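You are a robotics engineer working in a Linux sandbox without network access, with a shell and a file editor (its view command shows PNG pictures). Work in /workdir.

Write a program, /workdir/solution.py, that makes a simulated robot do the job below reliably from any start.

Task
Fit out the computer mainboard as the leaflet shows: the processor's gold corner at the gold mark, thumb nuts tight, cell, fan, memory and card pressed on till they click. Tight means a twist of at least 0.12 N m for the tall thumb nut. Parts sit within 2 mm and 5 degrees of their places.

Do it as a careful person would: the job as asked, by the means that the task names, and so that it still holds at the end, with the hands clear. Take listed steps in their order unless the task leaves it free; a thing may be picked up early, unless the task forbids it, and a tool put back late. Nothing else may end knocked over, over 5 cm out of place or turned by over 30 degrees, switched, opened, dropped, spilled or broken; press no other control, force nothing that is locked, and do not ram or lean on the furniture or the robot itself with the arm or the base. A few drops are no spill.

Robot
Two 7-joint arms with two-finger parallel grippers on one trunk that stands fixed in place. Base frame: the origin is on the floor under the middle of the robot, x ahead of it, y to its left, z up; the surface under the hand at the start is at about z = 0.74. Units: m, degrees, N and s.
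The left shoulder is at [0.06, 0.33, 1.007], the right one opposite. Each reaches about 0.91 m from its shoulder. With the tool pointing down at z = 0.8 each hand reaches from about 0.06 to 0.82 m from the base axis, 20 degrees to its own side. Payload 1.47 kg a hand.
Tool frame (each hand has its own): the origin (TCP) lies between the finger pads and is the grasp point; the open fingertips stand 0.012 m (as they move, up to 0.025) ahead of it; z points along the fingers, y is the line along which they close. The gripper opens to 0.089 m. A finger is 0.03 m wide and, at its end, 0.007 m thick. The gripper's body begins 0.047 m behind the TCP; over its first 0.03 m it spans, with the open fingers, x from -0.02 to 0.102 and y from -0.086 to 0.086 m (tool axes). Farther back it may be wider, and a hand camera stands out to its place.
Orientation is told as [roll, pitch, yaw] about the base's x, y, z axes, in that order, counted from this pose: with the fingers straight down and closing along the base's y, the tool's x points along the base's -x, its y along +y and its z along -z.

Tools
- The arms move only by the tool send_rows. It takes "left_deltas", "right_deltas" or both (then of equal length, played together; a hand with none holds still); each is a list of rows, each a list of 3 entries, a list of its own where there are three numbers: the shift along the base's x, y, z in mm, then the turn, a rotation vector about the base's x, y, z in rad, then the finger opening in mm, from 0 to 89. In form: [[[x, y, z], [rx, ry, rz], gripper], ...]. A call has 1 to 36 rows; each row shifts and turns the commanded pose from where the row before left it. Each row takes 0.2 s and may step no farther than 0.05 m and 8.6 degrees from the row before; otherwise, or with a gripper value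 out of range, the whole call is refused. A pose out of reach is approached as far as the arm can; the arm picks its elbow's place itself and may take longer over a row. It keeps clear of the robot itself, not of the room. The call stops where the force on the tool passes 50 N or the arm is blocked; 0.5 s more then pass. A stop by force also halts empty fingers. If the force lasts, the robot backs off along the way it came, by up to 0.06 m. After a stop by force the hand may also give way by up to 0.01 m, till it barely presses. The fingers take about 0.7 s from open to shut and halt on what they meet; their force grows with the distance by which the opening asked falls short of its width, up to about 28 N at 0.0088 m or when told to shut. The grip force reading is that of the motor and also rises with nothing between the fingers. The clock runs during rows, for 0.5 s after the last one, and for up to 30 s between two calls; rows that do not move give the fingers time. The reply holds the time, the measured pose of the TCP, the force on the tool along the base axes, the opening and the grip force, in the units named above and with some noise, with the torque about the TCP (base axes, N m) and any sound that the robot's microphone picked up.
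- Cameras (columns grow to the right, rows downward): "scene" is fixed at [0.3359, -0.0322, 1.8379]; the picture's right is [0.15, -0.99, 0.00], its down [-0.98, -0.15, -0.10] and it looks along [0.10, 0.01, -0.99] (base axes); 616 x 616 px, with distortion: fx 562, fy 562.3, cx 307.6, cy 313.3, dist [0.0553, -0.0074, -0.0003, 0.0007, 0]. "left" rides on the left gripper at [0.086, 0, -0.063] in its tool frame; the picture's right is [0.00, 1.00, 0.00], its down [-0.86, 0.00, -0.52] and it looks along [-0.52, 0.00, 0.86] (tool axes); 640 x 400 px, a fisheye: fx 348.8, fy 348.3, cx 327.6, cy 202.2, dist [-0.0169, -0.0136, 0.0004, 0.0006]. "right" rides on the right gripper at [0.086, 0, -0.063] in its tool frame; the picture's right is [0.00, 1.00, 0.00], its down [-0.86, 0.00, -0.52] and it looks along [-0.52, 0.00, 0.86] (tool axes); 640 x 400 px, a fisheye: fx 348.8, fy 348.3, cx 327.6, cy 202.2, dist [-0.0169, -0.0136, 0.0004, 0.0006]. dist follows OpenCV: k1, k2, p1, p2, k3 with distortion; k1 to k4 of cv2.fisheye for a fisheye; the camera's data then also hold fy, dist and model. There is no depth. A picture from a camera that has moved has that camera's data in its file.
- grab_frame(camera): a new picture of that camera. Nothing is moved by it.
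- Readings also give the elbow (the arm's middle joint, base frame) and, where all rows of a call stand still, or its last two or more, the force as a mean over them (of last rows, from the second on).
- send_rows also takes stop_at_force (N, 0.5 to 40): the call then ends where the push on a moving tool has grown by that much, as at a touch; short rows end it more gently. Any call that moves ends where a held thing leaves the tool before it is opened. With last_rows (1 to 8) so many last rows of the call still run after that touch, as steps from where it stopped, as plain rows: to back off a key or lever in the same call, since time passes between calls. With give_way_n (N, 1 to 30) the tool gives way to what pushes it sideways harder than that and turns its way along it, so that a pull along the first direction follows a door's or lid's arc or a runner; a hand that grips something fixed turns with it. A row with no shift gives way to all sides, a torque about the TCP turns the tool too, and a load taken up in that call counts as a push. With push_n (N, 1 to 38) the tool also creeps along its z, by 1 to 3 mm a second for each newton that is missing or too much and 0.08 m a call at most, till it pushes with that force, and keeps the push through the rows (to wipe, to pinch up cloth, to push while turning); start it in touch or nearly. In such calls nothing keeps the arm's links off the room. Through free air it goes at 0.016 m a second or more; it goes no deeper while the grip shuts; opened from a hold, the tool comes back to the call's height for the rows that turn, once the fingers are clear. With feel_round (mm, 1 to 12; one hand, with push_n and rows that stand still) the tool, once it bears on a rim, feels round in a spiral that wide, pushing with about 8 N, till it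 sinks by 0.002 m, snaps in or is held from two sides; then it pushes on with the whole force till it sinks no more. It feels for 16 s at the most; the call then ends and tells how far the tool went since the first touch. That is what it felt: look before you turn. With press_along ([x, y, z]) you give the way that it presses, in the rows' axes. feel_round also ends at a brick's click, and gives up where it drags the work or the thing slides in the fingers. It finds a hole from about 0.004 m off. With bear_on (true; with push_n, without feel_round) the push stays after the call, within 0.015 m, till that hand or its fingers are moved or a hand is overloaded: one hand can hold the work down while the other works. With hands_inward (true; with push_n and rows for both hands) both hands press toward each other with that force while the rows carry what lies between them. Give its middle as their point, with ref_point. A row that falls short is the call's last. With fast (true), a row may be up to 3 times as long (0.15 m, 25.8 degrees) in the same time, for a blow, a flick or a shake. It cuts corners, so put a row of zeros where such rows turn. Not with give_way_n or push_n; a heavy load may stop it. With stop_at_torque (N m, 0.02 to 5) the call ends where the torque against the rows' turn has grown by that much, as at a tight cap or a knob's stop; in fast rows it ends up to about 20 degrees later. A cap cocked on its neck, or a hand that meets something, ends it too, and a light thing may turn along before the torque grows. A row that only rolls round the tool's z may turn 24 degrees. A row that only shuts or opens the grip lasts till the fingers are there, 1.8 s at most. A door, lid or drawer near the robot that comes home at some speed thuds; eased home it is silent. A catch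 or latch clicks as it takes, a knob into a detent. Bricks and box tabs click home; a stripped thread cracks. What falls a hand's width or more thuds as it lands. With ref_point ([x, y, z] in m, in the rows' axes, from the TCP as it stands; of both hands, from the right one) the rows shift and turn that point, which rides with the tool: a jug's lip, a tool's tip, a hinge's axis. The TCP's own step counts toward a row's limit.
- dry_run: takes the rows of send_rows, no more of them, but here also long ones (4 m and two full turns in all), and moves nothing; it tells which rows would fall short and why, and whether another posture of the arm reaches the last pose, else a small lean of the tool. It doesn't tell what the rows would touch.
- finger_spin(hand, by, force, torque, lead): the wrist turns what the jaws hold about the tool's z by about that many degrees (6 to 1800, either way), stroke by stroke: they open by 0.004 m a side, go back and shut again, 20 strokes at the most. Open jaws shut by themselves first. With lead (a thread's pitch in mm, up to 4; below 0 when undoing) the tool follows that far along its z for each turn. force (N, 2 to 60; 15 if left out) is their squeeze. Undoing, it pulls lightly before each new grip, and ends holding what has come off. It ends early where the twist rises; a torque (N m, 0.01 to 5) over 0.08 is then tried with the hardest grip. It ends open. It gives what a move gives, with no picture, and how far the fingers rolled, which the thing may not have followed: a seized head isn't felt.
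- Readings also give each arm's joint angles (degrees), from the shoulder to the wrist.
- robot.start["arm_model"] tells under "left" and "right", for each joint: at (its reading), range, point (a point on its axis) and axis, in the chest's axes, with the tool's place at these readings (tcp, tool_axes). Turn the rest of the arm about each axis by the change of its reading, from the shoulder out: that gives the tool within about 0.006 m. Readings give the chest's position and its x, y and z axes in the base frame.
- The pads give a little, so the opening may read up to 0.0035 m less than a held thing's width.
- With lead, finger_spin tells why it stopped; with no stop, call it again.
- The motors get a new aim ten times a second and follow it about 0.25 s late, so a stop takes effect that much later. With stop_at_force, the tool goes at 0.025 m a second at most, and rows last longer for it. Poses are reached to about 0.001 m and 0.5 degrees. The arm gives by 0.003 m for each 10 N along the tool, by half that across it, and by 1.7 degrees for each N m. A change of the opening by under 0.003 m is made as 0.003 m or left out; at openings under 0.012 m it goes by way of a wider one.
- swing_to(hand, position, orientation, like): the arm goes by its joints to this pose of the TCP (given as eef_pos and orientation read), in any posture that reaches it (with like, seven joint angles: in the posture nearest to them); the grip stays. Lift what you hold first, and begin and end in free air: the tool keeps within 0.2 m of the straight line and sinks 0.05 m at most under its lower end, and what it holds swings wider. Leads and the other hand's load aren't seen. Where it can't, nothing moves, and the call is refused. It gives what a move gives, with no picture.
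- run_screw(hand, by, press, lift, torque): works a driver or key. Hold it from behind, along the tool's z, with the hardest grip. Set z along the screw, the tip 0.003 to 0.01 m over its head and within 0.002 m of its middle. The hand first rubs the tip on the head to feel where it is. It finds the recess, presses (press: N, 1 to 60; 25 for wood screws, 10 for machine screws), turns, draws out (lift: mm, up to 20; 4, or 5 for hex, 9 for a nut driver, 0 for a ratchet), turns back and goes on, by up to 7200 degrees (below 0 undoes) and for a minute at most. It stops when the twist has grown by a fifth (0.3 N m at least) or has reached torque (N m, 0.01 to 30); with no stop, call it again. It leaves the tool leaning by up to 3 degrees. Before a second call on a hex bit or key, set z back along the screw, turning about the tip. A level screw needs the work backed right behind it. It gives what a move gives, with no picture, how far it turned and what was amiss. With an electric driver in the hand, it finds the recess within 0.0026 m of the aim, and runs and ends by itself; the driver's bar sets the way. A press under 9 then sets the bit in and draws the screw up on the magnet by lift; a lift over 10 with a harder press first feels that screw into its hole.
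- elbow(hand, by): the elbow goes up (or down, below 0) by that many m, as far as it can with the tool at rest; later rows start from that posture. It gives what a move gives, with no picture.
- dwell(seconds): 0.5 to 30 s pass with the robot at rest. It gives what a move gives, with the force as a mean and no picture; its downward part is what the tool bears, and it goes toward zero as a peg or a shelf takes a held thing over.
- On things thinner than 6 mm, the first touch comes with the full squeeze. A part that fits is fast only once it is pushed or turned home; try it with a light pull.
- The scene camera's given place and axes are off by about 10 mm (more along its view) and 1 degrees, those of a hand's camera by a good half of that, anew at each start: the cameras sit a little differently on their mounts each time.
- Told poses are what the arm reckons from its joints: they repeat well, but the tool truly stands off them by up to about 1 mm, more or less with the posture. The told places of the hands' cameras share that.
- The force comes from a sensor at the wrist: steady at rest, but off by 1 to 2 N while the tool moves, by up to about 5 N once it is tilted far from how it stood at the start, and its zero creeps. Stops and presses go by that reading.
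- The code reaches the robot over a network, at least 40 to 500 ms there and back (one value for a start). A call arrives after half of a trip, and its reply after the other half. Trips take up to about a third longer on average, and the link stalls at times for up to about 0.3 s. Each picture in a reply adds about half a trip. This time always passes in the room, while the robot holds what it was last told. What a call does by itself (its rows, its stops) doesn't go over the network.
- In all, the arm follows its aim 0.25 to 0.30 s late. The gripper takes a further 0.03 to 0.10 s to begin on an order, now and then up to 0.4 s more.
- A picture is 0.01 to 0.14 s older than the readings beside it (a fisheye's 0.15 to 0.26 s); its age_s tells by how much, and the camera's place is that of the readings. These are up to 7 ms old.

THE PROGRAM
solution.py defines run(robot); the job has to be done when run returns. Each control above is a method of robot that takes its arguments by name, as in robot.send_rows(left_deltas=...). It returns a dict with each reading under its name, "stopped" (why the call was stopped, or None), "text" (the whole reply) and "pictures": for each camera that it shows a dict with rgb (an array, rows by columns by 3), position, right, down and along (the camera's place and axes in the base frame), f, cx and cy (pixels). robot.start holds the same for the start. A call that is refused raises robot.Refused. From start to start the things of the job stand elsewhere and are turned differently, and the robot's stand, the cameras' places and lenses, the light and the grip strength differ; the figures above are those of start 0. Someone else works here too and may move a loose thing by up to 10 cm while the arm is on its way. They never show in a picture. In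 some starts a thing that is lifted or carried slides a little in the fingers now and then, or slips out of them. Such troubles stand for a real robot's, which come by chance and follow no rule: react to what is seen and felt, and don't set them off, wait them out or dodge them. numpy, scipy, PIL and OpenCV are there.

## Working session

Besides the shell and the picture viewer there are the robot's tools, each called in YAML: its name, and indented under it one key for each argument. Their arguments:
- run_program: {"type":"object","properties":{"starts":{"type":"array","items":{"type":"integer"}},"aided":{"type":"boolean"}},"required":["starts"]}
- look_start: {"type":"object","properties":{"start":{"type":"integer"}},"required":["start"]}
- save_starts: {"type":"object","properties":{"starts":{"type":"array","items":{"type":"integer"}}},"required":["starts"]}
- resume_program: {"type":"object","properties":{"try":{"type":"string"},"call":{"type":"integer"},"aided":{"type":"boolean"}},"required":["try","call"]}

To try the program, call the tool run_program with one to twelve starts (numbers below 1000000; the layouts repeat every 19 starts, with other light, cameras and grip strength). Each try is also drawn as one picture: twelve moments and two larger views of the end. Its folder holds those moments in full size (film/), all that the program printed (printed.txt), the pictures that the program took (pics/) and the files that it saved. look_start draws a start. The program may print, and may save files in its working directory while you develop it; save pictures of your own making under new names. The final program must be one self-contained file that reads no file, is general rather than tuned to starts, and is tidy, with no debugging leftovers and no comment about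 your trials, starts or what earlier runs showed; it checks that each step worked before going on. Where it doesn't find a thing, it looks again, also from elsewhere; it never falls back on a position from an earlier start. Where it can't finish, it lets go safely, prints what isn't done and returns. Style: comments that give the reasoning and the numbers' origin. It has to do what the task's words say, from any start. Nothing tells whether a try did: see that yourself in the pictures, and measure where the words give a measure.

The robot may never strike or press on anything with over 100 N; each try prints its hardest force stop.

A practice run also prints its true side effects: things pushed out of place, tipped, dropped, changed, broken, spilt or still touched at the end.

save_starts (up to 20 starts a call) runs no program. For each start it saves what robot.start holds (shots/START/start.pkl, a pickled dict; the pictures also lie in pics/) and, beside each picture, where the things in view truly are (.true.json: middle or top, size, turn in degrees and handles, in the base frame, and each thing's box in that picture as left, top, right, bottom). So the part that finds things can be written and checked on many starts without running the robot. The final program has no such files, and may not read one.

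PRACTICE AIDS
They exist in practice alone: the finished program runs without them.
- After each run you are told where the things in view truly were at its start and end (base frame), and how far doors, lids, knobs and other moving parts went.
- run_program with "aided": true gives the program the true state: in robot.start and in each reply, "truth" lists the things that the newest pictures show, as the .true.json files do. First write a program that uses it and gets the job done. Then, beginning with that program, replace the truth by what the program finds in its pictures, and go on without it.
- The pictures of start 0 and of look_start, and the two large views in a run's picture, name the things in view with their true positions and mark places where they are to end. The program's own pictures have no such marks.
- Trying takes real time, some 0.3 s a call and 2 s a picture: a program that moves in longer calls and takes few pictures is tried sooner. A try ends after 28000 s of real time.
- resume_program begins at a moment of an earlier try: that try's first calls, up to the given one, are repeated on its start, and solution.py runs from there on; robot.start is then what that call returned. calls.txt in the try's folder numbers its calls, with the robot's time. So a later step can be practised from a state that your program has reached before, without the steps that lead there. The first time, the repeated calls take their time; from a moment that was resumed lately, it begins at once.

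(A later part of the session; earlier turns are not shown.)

```bash
cd /workdir && cat src/30_models.py src/50_search.py
```

```text
# ---------------------------------------------------------------------------
# The things, as measured in calibrated close-ups
# ---------------------------------------------------------------------------

TABLE_Z = 740.0
TRAY = 16.4  # from the table to the board's green top, whose middle is the board's origin
SOCKET = np.array([-18.0, 32.0])
STUDS = [SOCKET + (x, y) for y in (37.5, -37.5) for x in (37.5, -37.5)]
STUD_TOP = 26.0
HOLDER = np.array([-58.0, -42.0])
MEMORY_SLOTS = (54.0, 73.0)
CARD_SLOT = -78.0


def board_shape():
    shape = Shape(box(-106, 106, -106, 106, -TRAY, 0), box(-95, -78, -12, 85, 0, 27), box(83, 94, -31, 23, 0, 12),
                  box(-20, 14, -52, -28, 0, 8), box(-72, -64, 6, 59, 0, 7), box(-47, 9, 79, 87, 0, 5),
                  box(-71, 25, -82, -74, 0, 7), box(33, 47, -79, -57, 0, 6.5), box(-38, 2, 12, 52, 0, 2.9),
                  *(box(x - 2, x + 2, -49, -35, 0, 2.4) for x in (-68, -48)),
                  *(box(-66, -50, y - 3, y + 3, 0, 2.4) for y in (-51, -33)),
                  *(box(x - 3.6, x + 3.6, -50, 95, 0, 6.2) for x in MEMORY_SLOTS),
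                  *(box(x - 2.5, x + 2.5, y - 2.5, y + 2.5, 0, STUD_TOP) for x, y in STUDS))
    shape.prism(square(0, 0, 94.8), -1.6, 0, GREEN, 6)
    shape.patch([(-49.2, 0.8), (-37.5, 0.8), (-49.2, 12.5)], 0, GOLD, 1.5)
    shape.patch(square(*SOCKET, 17.7), 3.1, GOLD, 2.5).patch(square(*SOCKET, 5.5), 3.1, -GOLD)
    shape.prism(circle(*HOLDER, 12.1), 0, 2.9, -GREEN).patch(rect(-63.2, -52.8, -44.2, -39.8), 1, LIGHT, 1.5)
    for x, y in [(-68, 10 + 9 * k) for k in range(6)] + [(36, -60), (44, -68), (36, -76)]:
        shape.patch(circle(x, y, 3.15, 12), 6.5, LIGHT)
    for chip in square(62, -77, 7), rect(74, 81, -80, -72), rect(22, 32, -44, -36), square(-79.5, -55.5, 4.5):
        shape.prism(chip, 0, 0.8, -GREEN)
    shape.patch(rect(83.3, 93.6, -30.5, 22.5), 11.8, LIGHT, 3)
    for x in MEMORY_SLOTS:
        shape.patch(rect(x - 3.75, x + 3.75, 90.7, 95.1), 9.6, LIGHT, 1.5)
    shape.patch(rect(-70.7, -66.4, -81.8, -74.2), 9.6, LIGHT, 1.5)
    shape.prism(rect(-66.4, 24.9, -81.7, -74.3), 0, 6.7, BLUE, 4).prism(rect(-20.2, 14.1, -51.7, -28.3), 0, 8, BLUE, 3)
    return shape


BOARD = board_shape()


# Each part has its origin in the middle of its foot, and the board's axes when it is fitted.


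def processor_shape():
    shape = Shape(box(-18.75, 18.75, -18.75, 18.75, 0, 1.3), box(-15, 15, -15, 15, 0, 4.4))
    shape.prism(square(0, 0, 18.75), 0, 1.3, GREEN).patch(square(0, 0, 15.1), 4.4, LIGHT)
    shape.add(Shape().patch(square(0, 0, 18.75), 0, ANY), over(0))
    shape.patch([(-14, -14), (-6, -14), (-14, -6)], 4.4, GOLD, 1)
    return shape.patch([(-18.8, -18.8), (-9, -18.8), (-18.8, -9)], 1.3, GOLD, 1.5)


def cell_shape():
    face = Shape().patch(circle(0, 0, 10.1), 3.2, ANY)
    return Shape(*disc(10, 0, 3.2)).add(face, np.eye(4)).add(face, over(3.2))


def spacer_shape():
    end = Shape().patch(circle(0, 0, 6.05, 16), 12, ANY).patch(circle(0, 0, 2.7, 16), 12, DARK)
    return Shape(*disc(6, 0, 12)).add(end, np.eye(4)).add(end, over(12)).prism(circle(0, 0, 6, 16), 0, 12, ANY, 3)


def sink_shape():
    shape = Shape(box(-28, 28, -28, 28, 0, 33.6)).prism(rect(-27.6, 27.6, -28, 28), 6.3, 33.6, ANY, 4)
    for x in (-13.75, 0, 13.75):  # three of the 21 fins, to tell which way they run
        shape.patch(rect(x - 0.7, x + 0.7, -14, 14), 33.6, LIGHT, 4)
    corner = Shape(box(31, 44, 31, 44, 4.6, 6.3), box(26, 35, 26, 35, 4.6, 6.3), box(20.3, 23.7, 20.3, 23.7, 33, 39))
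    corner.patch(circle(37.5, 37.5, 2.95, 12), 6.3, ANY).patch(circle(37.5, 37.5, 7, 16), 6.3, ANY)
    corner.prism(circle(22, 22, 1.7, 8), 33.6, 37.5, RED, 1.2)
    for quarter in range(4):
        shape.add(corner, turn(z=90 * quarter))
    return shape


def fan_shape():
    outline = [p[:2] for k in range(4) for p in apply(turn(z=90 * k), [(27.9, 24, 0), (26.7, 26.7, 0), (24, 27.9, 0)])]
    shape = Shape(box(-28, 28, -28, 28, 0, 15)).prism(outline, 0, 15, DARK, 3).patch(circle(0, 0, 8.1), 14.1, BLUE)
    for x, y in square(0, 0, 22):
        hole = Shape().patch(circle(x, y, 2.3, 8), 15, DARK)
        shape.add(hole, np.eye(4)).add(hole, over(15))
    return shape


def nut_shape():
    shape = Shape(*disc(4.9, 0, 33), *disc(8.85, 33, 45))
    shape.add(Shape().patch(circle(0, 0, 2.4, 8), 0, DARK), over(0))
    return shape.prism(circle(0, 0, 4.9, 16), 0, 33, ANY).prism(circle(0, 0, 8.85), 33, 45, ANY)


def stick_shape():
    shape = Shape(box(-3.4, 3.4, -63.5, 63.5, 7.7, 33.5), box(-0.7, 0.7, -66.5, 66.5, 0, 12))
    shape.prism(rect(-3.4, 3.4, -63.5, 51.6), 7.7, 33.3, RED, 4)
    shape.prism(rect(-3.5, 3.5, 51.6, 63.6), 7.7, 33.5, LIGHT, 1.5)
    face = Shape().patch(rect(-30.7, 30.7, 13.4, 28.1), 3.4, -RED, 3).patch(rect(-65, 65, 0.5, 3.6), 0.7, GOLD, 5)
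    return shape.add(face, turn(z=90) @ turn(x=90)).add(face, turn(z=-90) @ turn(x=90))


def card_shape():
    """Drawn as it lies on its back, with the gold edge on y = 0, and then stood up."""
    cooler, port = box(-9.6, 26.2, -48.2, -20.3, 0, 8.5), box(-55.7, -37.9, -39.2, -22.1, 0, 13.1)
    bracket = box(-57.3, -55.8, -62, -10, -1.3, 15.4)
    flat = Shape(box(-56, 42.1, -52.4, -10, -0.8, 0.8), box(-42.1, 42.1, -10, 0, -0.8, 0.8), cooler, port, bracket)
    flat.prism([(-56, -52.4), (42.1, -52.4), (42.1, 0), (-42.1, 0), (-42.1, -10), (-56, -10)], -0.8, 0.8, BLUE, 3)
    flat.prism(rect(-9.6, 26.2, -48.2, -20.3), 0.8, 8.5, -BLUE, 3)
    flat.prism(rect(-29.7, -18.1, -26, -16.4), 0.8, 2.4, -BLUE)
    flat.patch(rect(-55.7, -37.9, -39.2, -22.1), 13.1, LIGHT).patch(rect(-57.3, -55.8, -62, -10), 15.4, LIGHT, 3)
    flat.add(Shape().patch(rect(-57.3, -55.8, 10, 62), 1.3, LIGHT, 3), turn(x=180))
    flat.prism(rect(-27.4, 40.8, -4, -1.1), -0.9, 0.9, GOLD, 3)
    return Shape().add(flat, turn(x=-90))


MAT = unit(DARK - GOLD)  # darker and greyer than the table


def peg_mat_shape():
    shape = Shape(box(-100, 100, -105, 105, 0, 4), box(43, 67, -80, -56, 4, 11), box(-36, -24, -74, -62, 4, 11))
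    shape.prism(rect(-100, 100, -105, 105), 0, 4, MAT, 8)
    for x, (y, top) in itertools.product((-72, -24, 24, 72), ((0, 12), (68, 17))):
        shape.add(Shape(box(-2, 2, -2, 2, 4, top)).prism(circle(0, 0, 2, 8), 4, top, DARK, 1.5), shift(x, y))
    return shape


def clip_mat_shape():
    """It looks the same from both ends, so its clips are put at both."""
    clips = [box(x - 5, x + 5, -15, 15, 4, 12) for x in (-74, -31, 31, 74)]
    return Shape(box(-95, 95, -80, 80, 0, 4), *clips).prism(rect(-95, 95, -80, 80), 0, 4, MAT, 8)


# The leaflet is an A3 sheet that leans back by 30 degrees. Its origin is the middle of its
# foot, its x runs up the sheet, and the box takes in the stand behind it.
LEAFLET_LEAN = turn(y=-60)


def leaflet_shape():
    shape = Shape(box(0, 300, -211, 211, -130, 0))
    for a, b, outward in [((0, 210), (0, -210), (-1, 0)), ((0, 210), (150, 210), (0, 1)),
                          ((0, -210), (150, -210), (0, -1))]:
        shape.edge([*a, 0], [*b, 0], [*outward, 0], UP, np.zeros(3), unit(LIGHT - GOLD), 10)
    return shape




# ---------------------------------------------------------------------------
# Finding things
# ---------------------------------------------------------------------------


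class Rest:
    """A way for a thing to lie. The pose counts from the support under the thing's middle, and
    it may be turned by any of the yaws. It tilts by about the wobble, as on a peg or a mat's edge.
    What has fallen among other things may be propped up at any height, and tilt much more.
    A thing that is leaning falls flat once it is put down in the open."""

    def __init__(self, pose=np.eye(4), yaws=(0, 360), wobble=0.3, leaning=False):
        self.pose, self.yaws, self.wobble, self.leaning = pose, yaws, wobble, leaning
        self.propped, self.flat = False, None

    def fallen(self, propped):
        rest = Rest(self.pose, self.yaws, 15 if propped else max(self.wobble, 6), self.leaning)
        rest.propped, rest.flat = propped, self
        return rest


ROUND = (0, 1)


class Kind:
    """What one sort of thing looks like. It is sought where its hue (weights and least value)
    or, without one, any edge shows densely within the window (mm). The slack (mm) sets how
    finely. A turn by the symmetry about its z leaves it as it was; round things get 15 degrees.
    A small, plain outline fits clutter rather well, so a greater share of it has to match.
    The toppled rests are only looked for after a mishap. The ends are a turn that swaps two like ends."""

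    def __init__(self, name, shape, rests, symmetry, slack, window, hue=None, density=0.1, share=0.35,
                 toppled=(), ends=()):
        self.name, self.shape, self.rests, self.slack, self.share = name, shape, rests, slack, share
        self.symmetry, self.window, self.hue, self.density = symmetry, window, hue, density
        self.fallen, self.propped = ([rest.fallen(propped) for rest in (*rests, *toppled)] for propped in (False, True))
        self.ends = [np.eye(4), *ends]
        self.turns = np.array([end @ turn(z=angle) for end in self.ends for angle in range(0, 360, symmetry)])
        corners = np.concatenate(shape.boxes)
        self.middle = (corners.min(0) + corners.max(0)) / 2
        edges = apply(rests[0].pose, shape.pieces[:, 0])
        self.radius, self.height = max(norm(edges[:, :2], axis=1)), np.median(edges[:, 2])

    def aligned(self, pose, like):
        """Of the poses that look the same as this one, the nearest to the other."""
        pose = max((pose @ end for end in self.ends), key=lambda turned: turned[:3, 2] @ like[:3, 2])
        between = pose[:3, :3].T @ like[:3, :3]
        angle = np.degrees(np.arctan2(between[1, 0] - between[0, 1], between[0, 0] + between[1, 1]))
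        return pose @ turn(z=angle if self.symmetry <= 15 else self.symmetry * round(angle / self.symmetry))


class Thing:
    def __init__(self, kind, pose, rest=None, counts=(0, 0), views=()):
        self.kind, self.pose, self.rest = kind, pose, rest or kind.rests[0]
        self.views, self.looks = list(views), 0  # the pictures that show it, and how often it has been examined
        visible, matching = counts
        self.share, self.evidence = matching / max(visible, 1), matching - BY_CHANCE * visible

    @property
    def middle(self):
        return apply(self.pose, self.kind.middle)

    @property
    def foot(self):
        """The point of its support from which its rest counts."""
        return place_of(self.pose @ inv(self.rest.pose))

    @property
    def solids(self):
        return solids(self.pose, self.kind.shape.boxes)

    def overlaps(self, others):
        return bool(others) and gaps(self.solids, np.concatenate([other.solids for other in others]), 0).min() < -2.5


def on_side(radius, height, side=90):
    return shift(z=radius) @ turn(y=side) @ shift(z=-height / 2)


BY_CHANCE = 0.33  # the share of a wrong outline that may meet edges all the same
NUT_LYING = shift(z=7.5) @ turn(y=83.6) @ shift(z=-22.5)  # on its tip and the rim of its knob
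CARD_FACE_UP = shift(0, 31, 1.5) @ turn(x=90)
CARD_FACE_DOWN = shift(0, -31, 10.7) @ turn(y=4.8) @ turn(x=-90)  # on its bracket and its cooler

MAINBOARD = Kind('mainboard', BOARD, [Rest(shift(z=TRAY))], 360, 5, 60, (GREEN, 0.1))
LEAFLET = Kind('leaflet', leaflet_shape(), [Rest(LEAFLET_LEAN, (-15, 15))], 360, 5, 30)
PEG_MAT = Kind('peg mat', peg_mat_shape(), [Rest()], 360, 8, 60, (-GOLD, -0.08), 0.4)
CLIP_MAT = Kind('clip mat', clip_mat_shape(), [Rest(yaws=(0, 180))], 180, 8, 60, (-GOLD, -0.08), 0.4)
MATS = PEG_MAT, CLIP_MAT
PROCESSOR = Kind('processor', processor_shape(), [Rest()], 360, 2.5, 45, (GREEN, 0.12),
                 toppled=[Rest(over(4.4), (0, 90))])
CELL = Kind('cell', cell_shape(), [Rest(yaws=ROUND)], 15, 1.5, 24, density=0.2, share=0.55,
            toppled=[Rest(over(3.2), ROUND),
                     *(Rest(on_side(z, 3.2, slant), wobble=12, leaning=True) for z, slant in ((7.6, 40), (10, 72)))])
SPACER = Kind('spacer', spacer_shape(), [Rest(yaws=ROUND)], 15, 1.3, 12, density=0.3, share=0.66,
              toppled=[Rest(on_side(6, 12), (0, 180))], ends=[over(12)])
SINK = Kind('heat sink', sink_shape(), [Rest(yaws=(0, 180))], 180, 3, 50, density=0.45)
NUT = Kind('thumb nut', nut_shape(), [Rest(NUT_LYING, wobble=6), Rest(yaws=ROUND, wobble=2)], 15, 2.3, 18,
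           density=0.3, share=0.42, toppled=[Rest(over(45), ROUND, 2)])
FAN = Kind('fan', fan_shape(), [Rest(yaws=(0, 90))], 90, 3, 25, (BLUE, 0.25),
           toppled=[Rest(over(15), (0, 90)), Rest(on_side(28, 15))])
STICK = Kind('memory stick', stick_shape(), [Rest(wobble=3)], 360, 3, 25, (RED, 0.5), share=0.42,
             toppled=[Rest(on_side(3.4, 33.5, side)) for side in (90, -90)])
CARD = Kind('card', card_shape(), [Rest(CARD_FACE_UP, wobble=5), Rest(CARD_FACE_DOWN, wobble=5)], 360, 3.5, 35,
            (BLUE, 0.25))

SIDEWAYS = 240  # farther to the side of a camera, things are too small and too much hidden
CLOSE_BY = 12  # the radius within which a thing is sought finely, where it has been seen before


def level(z):
    """A floor that has this height everywhere."""
    return lambda place: z


def promising(kind, view, centre, radius, z, pitch):
    """The places round the centre where this picture may show the middle of such a thing."""
    eye = view.pose[:2, 3]
    if norm(centre - eye) > radius + SIDEWAYS:
        return np.zeros((0, 2))
    low = np.maximum(centre - radius, eye - SIDEWAYS) - kind.window
    high = np.minimum(centre + radius, eye + SIDEWAYS) + kind.window
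    grid = lattice(low[0], high[0], low[1], high[1], pitch)
    points = at_height(grid, z + kind.height)
    colours, shown = view.plan(points)
    brightness, density = colours.mean(-1) + 20, kind.density
    if view.changed is not None:
        cue, density = view.is_new(view.pixels(apply(inv(view.pose), points))) > 0, 0.4
    elif kind.hue is None:
        cue = norm(cv2.morphologyEx(colours, cv2.MORPH_GRADIENT, np.ones((3, 3))), axis=-1) > 0.2 * brightness
    else:
        cue = colours @ kind.hue[0] > kind.hue[1] * brightness
    cue &= cv2.erode(np.uint8(shown), np.ones((3, 3))) > 0
    window = int(kind.window / pitch) | 1
    dense = (cv2.blur(np.float32(cue), (window, window)) > density) | (radius <= CLOSE_BY)
    return grid[dense & shown & (norm(grid - centre, axis=-1) <= radius) & (norm(grid - eye, axis=-1) <= SIDEWAYS)]


def guesses(kind, rests, view, centre, radius, floor):
    """Rough poses of such a thing round the centre, each with its score."""
    slack = kind.slack / 2 if radius <= CLOSE_BY else kind.slack
    places = promising(kind, view, centre[:2], radius, floor(centre), 1.5 * slack)
    tiles = np.floor(places / np.clip(1.8 * kind.radius, 15, 100))
    for tile in np.unique(tiles, axis=0):
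        here = places[(tiles == tile).all(1)]
        middle = here.mean(0)
        support = shift(*middle, floor(middle))
        for rest in rests:
            for yaw in np.arange(*rest.yaws, np.degrees(1.7 * slack / kind.radius)):
                pose = support @ turn(z=yaw) @ rest.pose
                scores = sweep(kind.shape, view, pose, here - middle, slack)
                yield scores.max(), Thing(kind, shift(*(here[scores.argmax()] - middle)) @ pose, rest)


def fitted_to(views, guess, floor, older=()):
    """The thing near the guess that best fits the nearest three pictures and the older ones, or None."""
    kind, rest, foot, pose = guess.kind, guess.rest, guess.foot, guess.pose
    eyes = sorted((v for v in views if v.shows(apply(inv(v.pose), foot), fingers=False)),
                  key=lambda view: norm(place_of(view.pose) - foot))[:3] + list(older)
    if not eyes:
        return None
    if not rest.propped:
        # The guess slides along the line of sight onto the support that is really under it.
        sight = foot - place_of(eyes[0].pose)
        pose = shift(*sight * (floor(foot) - foot[2]) / sight[2]) @ pose
    spread = [8, 8, 0.6 + 0.4 * rest.wobble, rest.wobble, rest.wobble, 10]
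    pose, _ = refine(kind.shape, eyes, pose, spread, (int(4 + 2 * kind.slack), 5, 3, 2))
    visible, matching = np.sum([matches(view, kind.shape, inv(view.pose) @ pose) for view in eyes], 0)
    # A few edges match anywhere, so at least two thirds of one whole outline are asked for.
    visible = max(visible, 0.67 * len(kind.shape.seen_from(apply(inv(pose), place_of(eyes[0].pose)))))
    return Thing(kind, pose, rest, (visible, matching), eyes) if matching > BY_CHANCE * visible else None


def best_of(things):
    return max(filter(None, things), key=lambda thing: thing.evidence, default=None)


def search(kind, rests, views, floor, known, centre, radius, last_seen=None, older=()):
    """The best match of this kind round the centre, clear of the known things, or None."""
    taken = [thing for thing in known if thing.kind not in MATS or kind in MATS]
    views = [view.without(taken) for view in views]
    rough = [scored for view in views for scored in guesses(kind, rests, view, centre, radius, floor)]
    rough.sort(key=lambda scored: -scored[0])
    tried = [last_seen] if last_seen else []
    for rest in rests:  # each gets its turn, as a simple outline scores higher by chance
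        enough = len(tried) + 4 + 6 // len(rests)
        for guess in [guess for _, guess in rough if guess.rest is rest][:200]:
            if len(tried) < enough and not any(alike(guess, other) for other in tried) and not guess.overlaps(taken):
                tried.append(guess)

    def best_fit(candidates):
        fits = (fitted_to(views, guess, floor, older) for guess in candidates)
        return best_of(fit for fit in fits if fit and not fit.overlaps(taken))

    # A fit can catch on a highlight or a shadow, so it is begun again from all round.
    found = best_fit(tried)
    for size in 0.8, 2.2, 2.2, 0.8:
        if found and (size < 1 or found.share < 0.75):
            nudged = [Thing(kind, shift(*by) @ found.pose, found.rest) for by in circle(0, 0, size * kind.slack, 6)]
            found = best_of([found, best_fit(nudged)])
    # What has fallen shows its plainer sides, and may be partly hidden.
    return found if found and found.share > kind.share * (0.9 if found.rest.flat else 1) else None


def shows_plus(cell):
    """Whether the face of the cell that is up has the dark plus sign in its middle."""
    face = cell.pose if cell.pose[2, 2] > 0 else cell.pose @ over(3.2)
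    shades = []
    for view in cell.views[:2]:
        middle, ring = (view.colours(apply(face, at_height(circle(0, 0, radius, 8), 3.2))).mean(-1)
                        for radius in (0.5, 6.5))
        if len(middle) and len(ring):
            shades.append(middle.min() / np.median(ring))
    return min(shades, default=0) < 0.87


def alike(a, b):
    return a.rest is b.rest and norm(a.middle - b.middle) < 3 * a.kind.slack and apart(a.pose, b.pose)[1] < 20
```

```bash
cd /workdir && cat src/60_grips.py src/70_plan.py
```

```text
# ---------------------------------------------------------------------------
# Ways to hold the parts
# ---------------------------------------------------------------------------


def gripper(opening, width=None):
    """The hand as boxes in the tool's frame, for all openings between these two."""
    width = opening if width is None else width
    tip, inner, outer = max(tip_z(opening), tip_z(width)), width / 2, opening / 2
    finger = [box(-16, 16, inner, outer + 7, tip - 6, tip), box(-16, 16, inner, outer + 14, tip - 48, tip - 6),
              box(-20, 20, inner, outer + 45, -65, -25)]
    body = [box(-20, 20, -52, 52, -65, -47), box(-38, 38, -52, 52, -130, -65), box(30, 106, -22, 22, -130, -47),
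            box(-45, 45, -45, 45, -290, -130)]
    return finger + [opposite(b) for b in finger] + body


# What a grip is good for: fitting the part, offering it to the other hand, or only shifting it.
# A makeshift holds less of the part, and is for getting it out of a tight place.
FIT, OFFER, SHIFT, MAKESHIFT = range(4)


class Grip:
    """The tool's pose in a part's frame. The jaws come in open by the play beyond the part's
    width. With feel, the fingertips go down till they touch, as there is little to take."""

    def __init__(self, pose, width, play, use, cost, feel):
        self.pose, self.width, self.play, self.use, self.cost, self.feel = pose, width, play, use, cost, feel
        self.open, self.release = width + play, width + min(play, 7)
        self.shut = max(width - 10, 0)  # 8.8 mm short of the width gives the full force


def pinches(frame, yaws, leans, width, rise, play=12, use=FIT, cost=0.0, feel=False):
    """Grips from above the frame, with the lowest corner of the pads at the height of its origin.
    Leaning lengthens the arm's reach, but the pads then overlap the part, which rises above their
    corner, only in a wedge. That wedge's centre is put over the origin."""
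    for yaw, lean in itertools.product(yaws, leans):
        ahead = np.clip(rise / 3 / np.tan(np.radians(lean + 1e-3)), 4, 15)
        before, after = frame @ turn(z=yaw), shift(x=-ahead) @ hand(0, lean) @ shift(15, 0, -tip_z(width))
        yield Grip(before @ after, width, play, use, cost + lean / 6, feel)
        for aside in (0,) if lean else (0, -7, 7, -12, 12):
            pose = before @ shift(aside, 0, min(0.3 * rise, 2.5)) @ after
            yield Grip(pose, width, min(play, 6), MAKESHIFT, cost + lean / 6 + abs(aside) / 9, feel)


LEANS = 0, 8, 16, 24, 32, 40
ALONG_X, ALONG_Y, ALL_ROUND = (0, 180), (90, 270), (0, 90, 180, 270)
ON_SIDE, OTHER_SIDE, CARD_FACE, CARD_BACK = turn(y=-90), turn(y=90), turn(x=-90), turn(x=90)
GRIPS = {
    # By its lid, with the fingertips on the green rim, so that they stay clear of the socket.
    # Where its edges stand free, it can be taken by them, from either side.
    PROCESSOR: [*pinches(shift(z=1.7), ALL_ROUND, (0, 4, 8, 16), 30.2, 2.7, play=4, feel=True),
                *pinches(shift(z=-2.5), ALL_ROUND, LEANS[:2], 37.5, 6, use=SHIFT),
                *pinches(over(3.3), ALL_ROUND, LEANS[:2], 37.5, 6, use=OFFER)],
    # The cell shoots out of the fingers unless they reach down to its foot. Two hands can hold its
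    # rim at once if one of them uses only a corner of its pads. A leaning cell is taken across.
    CELL: [*pinches(shift(z=0.7), [0], LEANS[:2], 20, 2.7, feel=True),
           *pinches(shift(z=0.3), [0], LEANS[2:5], 20, 2.7, use=SHIFT, feel=True),
           *pinches(shift(3, 0, -2.5), [0], LEANS[4:], 20, 2.7, use=SHIFT),
           *pinches(over(2.7), [0], LEANS[:1], 20, 2.7, use=OFFER),
           *(grip for slant in range(30, 91, 15)
             for grip in pinches(shift(z=1.6) @ turn(y=-slant) @ shift(z=-3.5), ALONG_X, [0], 20, 5, use=SHIFT))],
    # A toppled spacer is offered at the very edge of the pads, which leaves its other end free.
    SPACER: [*pinches(shift(z=5), [0], LEANS, 12, 7), *pinches(shift(z=8), [0], LEANS[:2], 12, 4, play=6, cost=4),
             *(grip for grip in pinches(shift(z=-10.5) @ ON_SIDE @ shift(z=-4), ALONG_X, LEANS[:1], 12, 10, 10, OFFER)
               if grip.use == OFFER),
             *pinches(shift(z=6) @ ON_SIDE @ shift(z=-4), ALL_ROUND, LEANS, 12, 10, 10, SHIFT)],
    SINK: [*pinches(shift(z=16), (0, 90), LEANS[:4], 55.5, 17, play=14)],
    # The knob is taken above the heat sink's pins. A lying nut is taken by its shaft, or failing
    # that by its knob or end to end, to be laid down at a better place.
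    NUT: [*pinches(shift(z=35.5), [0], LEANS[:4], 17.7, 9.5, play=8.5),
          *pinches(shift(z=10) @ ON_SIDE @ shift(z=-3.8), ALONG_X, LEANS, 9.8, 8.7, 16, OFFER, feel=True),
          *pinches(shift(z=16) @ ON_SIDE @ shift(z=-3.8), ALONG_X, LEANS, 9.8, 8.7, 12, OFFER, 1, feel=True),
          *pinches(over(18), [0], LEANS[:4], 9.8, 18, 16, OFFER),
          *pinches(shift(z=39) @ ON_SIDE @ shift(z=-4), ALONG_X, LEANS, 17.7, 12, 12, SHIFT),
          *pinches(shift(z=22.5) @ ON_SIDE @ shift(z=-2.5), ALONG_Y, LEANS, 45, 7, 14, SHIFT)],
    FAN: [*pinches(shift(z=3), [0], LEANS[:4], 55.8, 12, play=16),
          *(grip for frame in (over(12), shift(z=7.5) @ ON_SIDE @ shift(z=6))
            for grip in pinches(frame, ALONG_X, LEANS[:3], 55.8, 12, 16, OFFER))],
    # Only the thin ends of the fingers fit between two sticks on the board. A stick that lies
    # flat is taken by its edges, near an end so as to leave its middle to the other hand.
    STICK: [*pinches(shift(z=25), ALONG_Y, range(0, 33, 4), 6.8, 8.5, play=14),
            *pinches(shift(z=28), ALONG_Y, range(0, 33, 4), 6.8, 5.5, play=14, cost=0.5),
            *(grip for side in (ON_SIDE, OTHER_SIDE) for y, use in ((-42, OFFER), (42, OFFER), (0, SHIFT))
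              for grip in pinches(shift(0, y, 16.75) @ side @ shift(z=-2.4), ALONG_Y,
                                  LEANS[:3], 33.5, 5.8, 12, use, feel=True))],
    # The card is fitted by its cooler and picked up by its port or, face down, by its edges.
    CARD: [*pinches(shift(8.3, 3.85, 35), ALONG_X, LEANS[:3], 9.3, 13, play=16),
           *pinches(shift(-47.6, 2.8, 30.6) @ CARD_FACE, ALONG_Y, LEANS[:4], 19.4, 11, 12, OFFER),
           *pinches(shift(-39, 4, 30.6) @ CARD_FACE, ALONG_X, LEANS[:1], 17.1, 9, 12, OFFER, 2),
           *pinches(shift(8.3, 3, 34.2) @ CARD_FACE, ALONG_X, LEANS[:4], 27.9, 5.5, 12, SHIFT),
           *pinches(shift(8.3, 3.2, 34.2) @ CARD_FACE, ALONG_Y, LEANS[:4], 35.8, 5.3, 10, SHIFT),
           *pinches(shift(-38, 4.5, 26.2) @ CARD_BACK, ALONG_X, LEANS[:1], 52.4, 5, 14, OFFER)],
}
# The shut fingers, set flat on top of the cell. Only where the arm's reach demands it do they lean
# and press with an edge, since that can flip the cell.
FINGERTIPS = [Grip(shift(z=3.2) @ hand(0, lean) @ shift(15 * (lean > 0), 0, -tip_z(0)), 0, 0, FIT, lean, False)
              for lean in LEANS[:3]]


# ---------------------------------------------------------------------------
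# What is where, and how a part gets to its place
# ---------------------------------------------------------------------------


class Scene:
    def __init__(self):
        self.board = None
        self.things = []  # all that lies about
        self.mounted = []  # the kind of each fitted part, and its pose on the board
        self.snags = []  # the tool's poses at which a grip has failed

    def fitted(self):
        return [Thing(kind, self.board @ place) for kind, place in self.mounted]

    def known(self, but=None):
        if self.board is None:
            return []
        return [Thing(MAINBOARD, self.board), *self.fitted(), *(thing for thing in self.things if thing is not but)]

    def loose(self, kind):
        return [thing for thing in self.things if thing.kind is kind]

    def solids(self, but=None):
        table = solids(shift(z=TABLE_Z), [box(-2000, 2000, -2000, 2000, -1000, 0)])
        return np.concatenate([table, *(thing.solids for thing in self.known(but))])

    def floor(self, place):
        """The height of the table, board, mat or pedestal at this place. Pegs and clips carry nothing."""
        z = TABLE_Z + TRAY * (np.abs(apply(inv(self.board), [*place[:2], TABLE_Z])[:2]).max() < 96)
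        for mat in (thing for thing in self.things if thing.kind in MATS):
            x, y, _ = apply(inv(mat.pose), [*place[:2], TABLE_Z])
            for low, high in mat.kind.shape.boxes:
                if min((high - low)[:2]) > 11 and low[0] - 2 < x < high[0] + 2 and low[1] - 2 < y < high[1] + 2:
                    z = max(z, TABLE_Z + high[2])
        return z

    def settle(self, thing):
        """Corrects what the pictures tell badly of a part: its tilt, which side is up, and its height."""
        kind, rest = thing.kind, thing.rest
        if rest.flat:
            support = shift(*thing.foot) @ turn(z=yaw_of(thing.pose @ inv(rest.pose)))
            flat = fitted_to([], Thing(kind, support @ rest.pose, rest.flat), self.floor, thing.views)
            if flat and flat.share > thing.share - 0.07:
                thing.pose = flat.pose
        if rest.flat and kind is CELL and not rest.leaning and shows_plus(thing) != (thing.pose[2, 2] > 0):
            rests = kind.propped if rest.propped else kind.fallen
            thing.pose, thing.rest = thing.pose @ over(3.2), rests[int(thing.pose[2, 2] > 0)]
        supports = self.solids()[:2]
        thing.pose = shift(z=np.clip(-gaps(thing.solids, supports).min() - 0.3, 0, 4)) @ thing.pose
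        return thing


def effort(arm, tools, boxes, obstacles):
    """How awkward each of these tool poses is for work from above; infinite where impossible."""
    cost = np.full(len(tools), np.inf)
    upright = np.flatnonzero((tools[:, 2, 2] < -0.65) & (np.abs(tools[:, 2, 1]) < 0.25))
    if not len(upright):
        return cost
    tools = tools[upright]
    # The arm also has to come in from above, and to have some reach left for corrections.
    above = tools.copy()
    above[:, :3, 3] += 6 * unit((tools[:, :3, 3] - arm.chain.shoulder) * [1, 1, 0]) + HOVER * UP
    joints = arm.chain.solve([tools, above]).reshape(2, -1, 7)
    stretched = np.maximum(40 - joints[..., 3].min(0), 0) / 15
    wound_up = np.maximum(np.abs(joints[0, :, 6]) - 100, 0) / 50
    room = gaps(solids(tools, boxes), obstacles, 4).min(1)
    tight = np.sum((4 - room) ** 2, 1) / 4
    # The wrist keeps clear of the other arm, and of the wall on the right.
    wrists = tools[:, :2, 3] - 250 * tools[:, :2, 2]
    barred = (room.min(1) < 0) | (wrists[:, 1] < np.minimum(tools[:, 1, 3], -350) - 20)
    for name, parking in PARKING.items():
        barred |= (name != arm.name) & (norm(wrists - parking[:2, 3], axis=1) < 220)
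    askew = 15 * np.abs(tools[:, 2, 1])
    cost[upright] = np.where(barred | np.isnan(stretched), np.inf, stretched + wound_up + tight + askew)
    return cost


def choices(arms, kind, poses, grips, obstacles, releasing=False, snags=()):
    """For each arm and grip that can do it, the least effort to hold a part at one of these
    poses, and that pose, turned by whichever of the part's symmetries suits."""
    poses = (np.array(poses)[:, None] @ kind.turns).reshape(-1, 4, 4)
    best = {}
    for arm, grip in itertools.product(arms, grips):
        tools = poses @ grip.pose
        cost = effort(arm, tools, gripper(grip.release if releasing else grip.open, grip.width), obstacles)
        for snag in snags:  # what has failed is rather tried from another side
            cost += 3 * ((norm(tools[:, :3, 3] - place_of(snag), axis=1) < 15) & (tools[:, :3, 1] @ snag[:3, 1] > 0.85))
        if np.isfinite(cost.min()):
            best[arm, grip] = cost.min() + grip.cost, poses[cost.argmin()]
    return best


def meeting(giver, offer, taker, hold, kind, obstacles):
    """The effort of the easiest hand-over, and the part's pose at it as the giver's grip and as
    the taker's counts it. The tools lean equally to both sides, each towards its own arm."""
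    holds = kind.turns @ hold.pose
    giving = solids(offer.pose, gripper(offer.open, offer.width))
    room = gaps(solids(holds, gripper(hold.open, hold.width)), giving, 10).min((1, 2))
    best = np.inf, None, None
    if room.max() < 2:
        return best
    own, other = offer.pose[:3, 2], holds[:, :3, 2]
    across = unit(own - other) * (1 if giver.name == 'right' else -1)
    down = unit(np.cross(np.cross(across, own + other - 0.01 * offer.pose[:3, 0]), across))
    upright = np.tile(np.eye(4), (len(holds), 1, 1))
    upright[:, :3, :3] = np.stack([np.cross(across, -down), across, -down], 1)
    upright[:, :3, 3] = -np.einsum('nij,nj->ni', upright[:, :3, :3], (holds[:, :3, 3] + place_of(offer.pose)) / 2)
    # Before the board's near edge both arms reach well, and nothing would fall on the board.
    for extra, (x, z, yaw) in enumerate(itertools.product((420, 470), (850, 900), (0, 25, -25))):
        poses = shift(x, 0, z) @ turn(z=yaw) @ upright
        cost = np.where(room < 2, np.inf, (10 - room) / 4 + extra / 10)
        for arm, tools, grip in (giver, poses @ offer.pose, offer), (taker, poses @ holds, hold):
            joints = arm.chain.solve([tools, tools @ shift(z=-80)]).reshape(2, -1, 7)
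            cost += np.nan_to_num(np.maximum(np.abs(joints[..., 6]).max(0) - 100, 0) / 50, nan=np.inf)
            cost[gaps(solids(tools, gripper(grip.open)), obstacles).min((1, 2)) < 20] = np.inf
        if cost.min() < best[0]:
            best = cost.min(), poses[cost.argmin()], poses[cost.argmin()] @ kind.turns[cost.argmin()]
        if best[0] < (10 - room.max()) / 4 + 1:
            break
    return best


class Plan:
    """A part is taken at the start by an arm with a grip, perhaps handed over, and put down at
    the goal: its place on the board if the plan is final, else a better place on the table."""

    def __init__(self, cost, arm, grip, start, goal, handover=None, final=True):
        self.cost, self.arm, self.grip, self.start, self.goal = cost, arm, grip, start, goal
        self.handover, self.final = handover, final


def direct_plan(kind, takes, puts, obstacles):
    """The easiest plan that joins one of the ways to take a part to one of those to fit it."""
    best = Plan(np.inf, *[None] * 4)
    for (arm, grip), (cost, start) in sorted(takes.items(), key=lambda item: item[1][0]):
        for (other, hold), (more, goal) in sorted(puts.items(), key=lambda item: item[1][0]):
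            if cost + more >= best.cost:
                break
            if other is arm and hold is grip:
                best = Plan(cost + more, arm, grip, start, goal)
            elif other is not arm and grip.use == OFFER:
                passing, given, taken = meeting(arm, grip, other, hold, kind, obstacles)
                if cost + more + passing < best.cost:
                    best = Plan(cost + more + passing, arm, grip, start, goal, (hold, given, taken))
    return best


def free_spots(scene, but):
    """Places on the table within easy reach of both arms, those with the most room first."""
    spots = at_height(lattice(340, 560, -240, 240, 20).reshape(-1, 2), TABLE_Z)
    probes = solids([shift(*spot) for spot in spots], [box(-1, 1, -1, 1, 1, 3)])
    room = gaps(probes, scene.solids(but)[1:], 90).min((1, 2))
    return spots[np.argsort(norm(spots[:, :2] - (440, 0), axis=1) / 20 - room)]


def resting_place(scene, arm):
    """A pose in which the arm can lay down what it holds: as such a part lies, or else on its foot."""
    kind, spot = arm.load.kind, shift(*free_spots(scene, None)[0])
    for rest in [rest.pose for rest in kind.fallen] + [np.eye(4)]:
        poses = np.array([spot @ turn(z=yaw) @ rest @ turned for yaw in range(0, 360, 30) for turned in kind.turns])
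        tools = shift(z=4) @ poses @ inv(arm.load.pose)
        cost = effort(arm, tools, gripper(arm.grip.open, arm.grip.width), scene.solids())
        if np.isfinite(cost.min()):
            return poses[cost.argmin()]
    # It is held so askew that none of these can be had.
    upright = spot @ hand(0) @ arm.load.pose
    return shift(z=TABLE_Z - heights(solids(upright, kind.shape.boxes))[0].min()) @ upright


DETOUR = 8.0  # the effort that putting a part down and taking it anew is worth


def plan_for(scene, arms, thing, places, only_aside=False):
    """The easiest plan to get this part to one of these places on the board, or None."""
    kind, obstacles = thing.kind, scene.solids(but=thing)
    grips = [grip for grip in GRIPS[kind] if grip.use != MAKESHIFT]
    spot = shift(*free_spots(scene, thing)[0])
    upside_down = tilt_of(thing.pose) > 140
    if upside_down:  # it is turned over from hand to hand, and laid down to be looked at anew
        goals = [spot @ shift(z=3) @ turn(z=yaw) for yaw in range(0, kind.symmetry, 45)]
        puts = choices(arms, kind, goals, [grip for grip in grips if grip.use != OFFER and not grip.feel], obstacles)
    else:
        puts = choices(arms, kind, scene.board @ places, [grip for grip in grips if grip.use == FIT], obstacles, True)
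    for at_hand in grips, [grip for grip in GRIPS[kind] if grip.use == MAKESHIFT]:
        takes = choices(arms, kind, [thing.pose], at_hand, obstacles, snags=scene.snags)
        best = direct_plan(kind, {} if only_aside or thing.rest.leaning else takes, puts, obstacles)
        best.final = not upside_down
        for (arm, grip), (cost, start) in sorted(takes.items(), key=lambda item: item[1][0])[:3]:
            if cost + DETOUR >= best.cost:
                break
            # The part keeps the side up that it has.
            lying = thing.rest.pose @ inv(thing.pose) @ start
            for yaw in range(0, 360, 45):
                goal = spot @ turn(z=yaw) @ lying
                tool = shift(z=0.5) @ goal @ grip.pose
                down = effort(arm, tool[None], gripper(grip.open, grip.width), obstacles)[0]
                if cost + down + DETOUR < best.cost:
                    at_rest = spot if thing.rest.leaning else goal
                    onward = direct_plan(kind, choices(arms, kind, [at_rest], grips, obstacles), puts, obstacles)
                    # An upright stick would fall over on the table, which costs a hand-over.
                    total = cost + down + onward.cost + DETOUR * (3 if kind is STICK and tilt_of(goal) < 45 else 1)
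                    if total < best.cost:
                        best = Plan(total, arm, grip, start, goal, final=False)
        if np.isfinite(best.cost):
            return best
    return None


def nudge_for(scene, arms, thing):
    """The best way to push a part that no hand can take, or to tip it over, with a fingertip:
    the arm, its opening, and the tool's first and last pose. None if there is no way."""
    obstacles = scene.solids(but=thing)
    bottom, top = np.min(heights(thing.solids)), np.max(heights(thing.solids))
    levels = bottom + 1.5, (bottom + top) / 2, top - 2.5
    walls = obstacles[heights(obstacles)[1] > bottom + 4]
    best, back = (np.inf, None), np.arange(2, 110, 2.0)
    for bearing in range(0, 360, 15):
        ahead = turn(z=bearing)[:3, 0]
        path = np.array([shift(*by * ahead) @ thing.pose for by in range(0, 31, 5)])
        room = gaps(solids(path, thing.kind.shape.boxes), walls, 20).min((1, 2))
        steps = np.cumprod(room > min(room[0], 0) - 1).sum() - 1
        if steps < 2:
            continue
        for yaw, opening, z in itertools.product(ALL_ROUND, (0, 40, WIDE_OPEN), levels):
            # The fingertip is drawn back from the part's middle till it is clear of it.
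            fingertip = shift(0, (opening / 2 + 3.5) * (opening > 0), tip_z(opening))
            tool = shift(*thing.middle[:2], z) @ hand(bearing + yaw) @ inv(fingertip)
            tools = np.tile(tool, (len(back), 1, 1))
            tools[:, :3, 3] -= back[:, None] * ahead
            first = tools[(gaps(solids(tools, gripper(opening)), thing.solids, 2).min((1, 2)) > 1.5).argmax()]
            way = np.array([shift(*by * ahead) @ first for by in np.linspace(0, 5 * steps + 2, 4)])
            tried = sum(apart(first, snag)[0] < 8 for snag in scene.snags)
            for arm in arms:
                if 6 * tried - room[steps] < best[0]:
                    cost = effort(arm, way, gripper(opening), obstacles).max() + 6 * tried - room[steps]
                    if cost < best[0]:
                        best = cost, (arm, opening, way[0], way[-1])
    return best[1]
```

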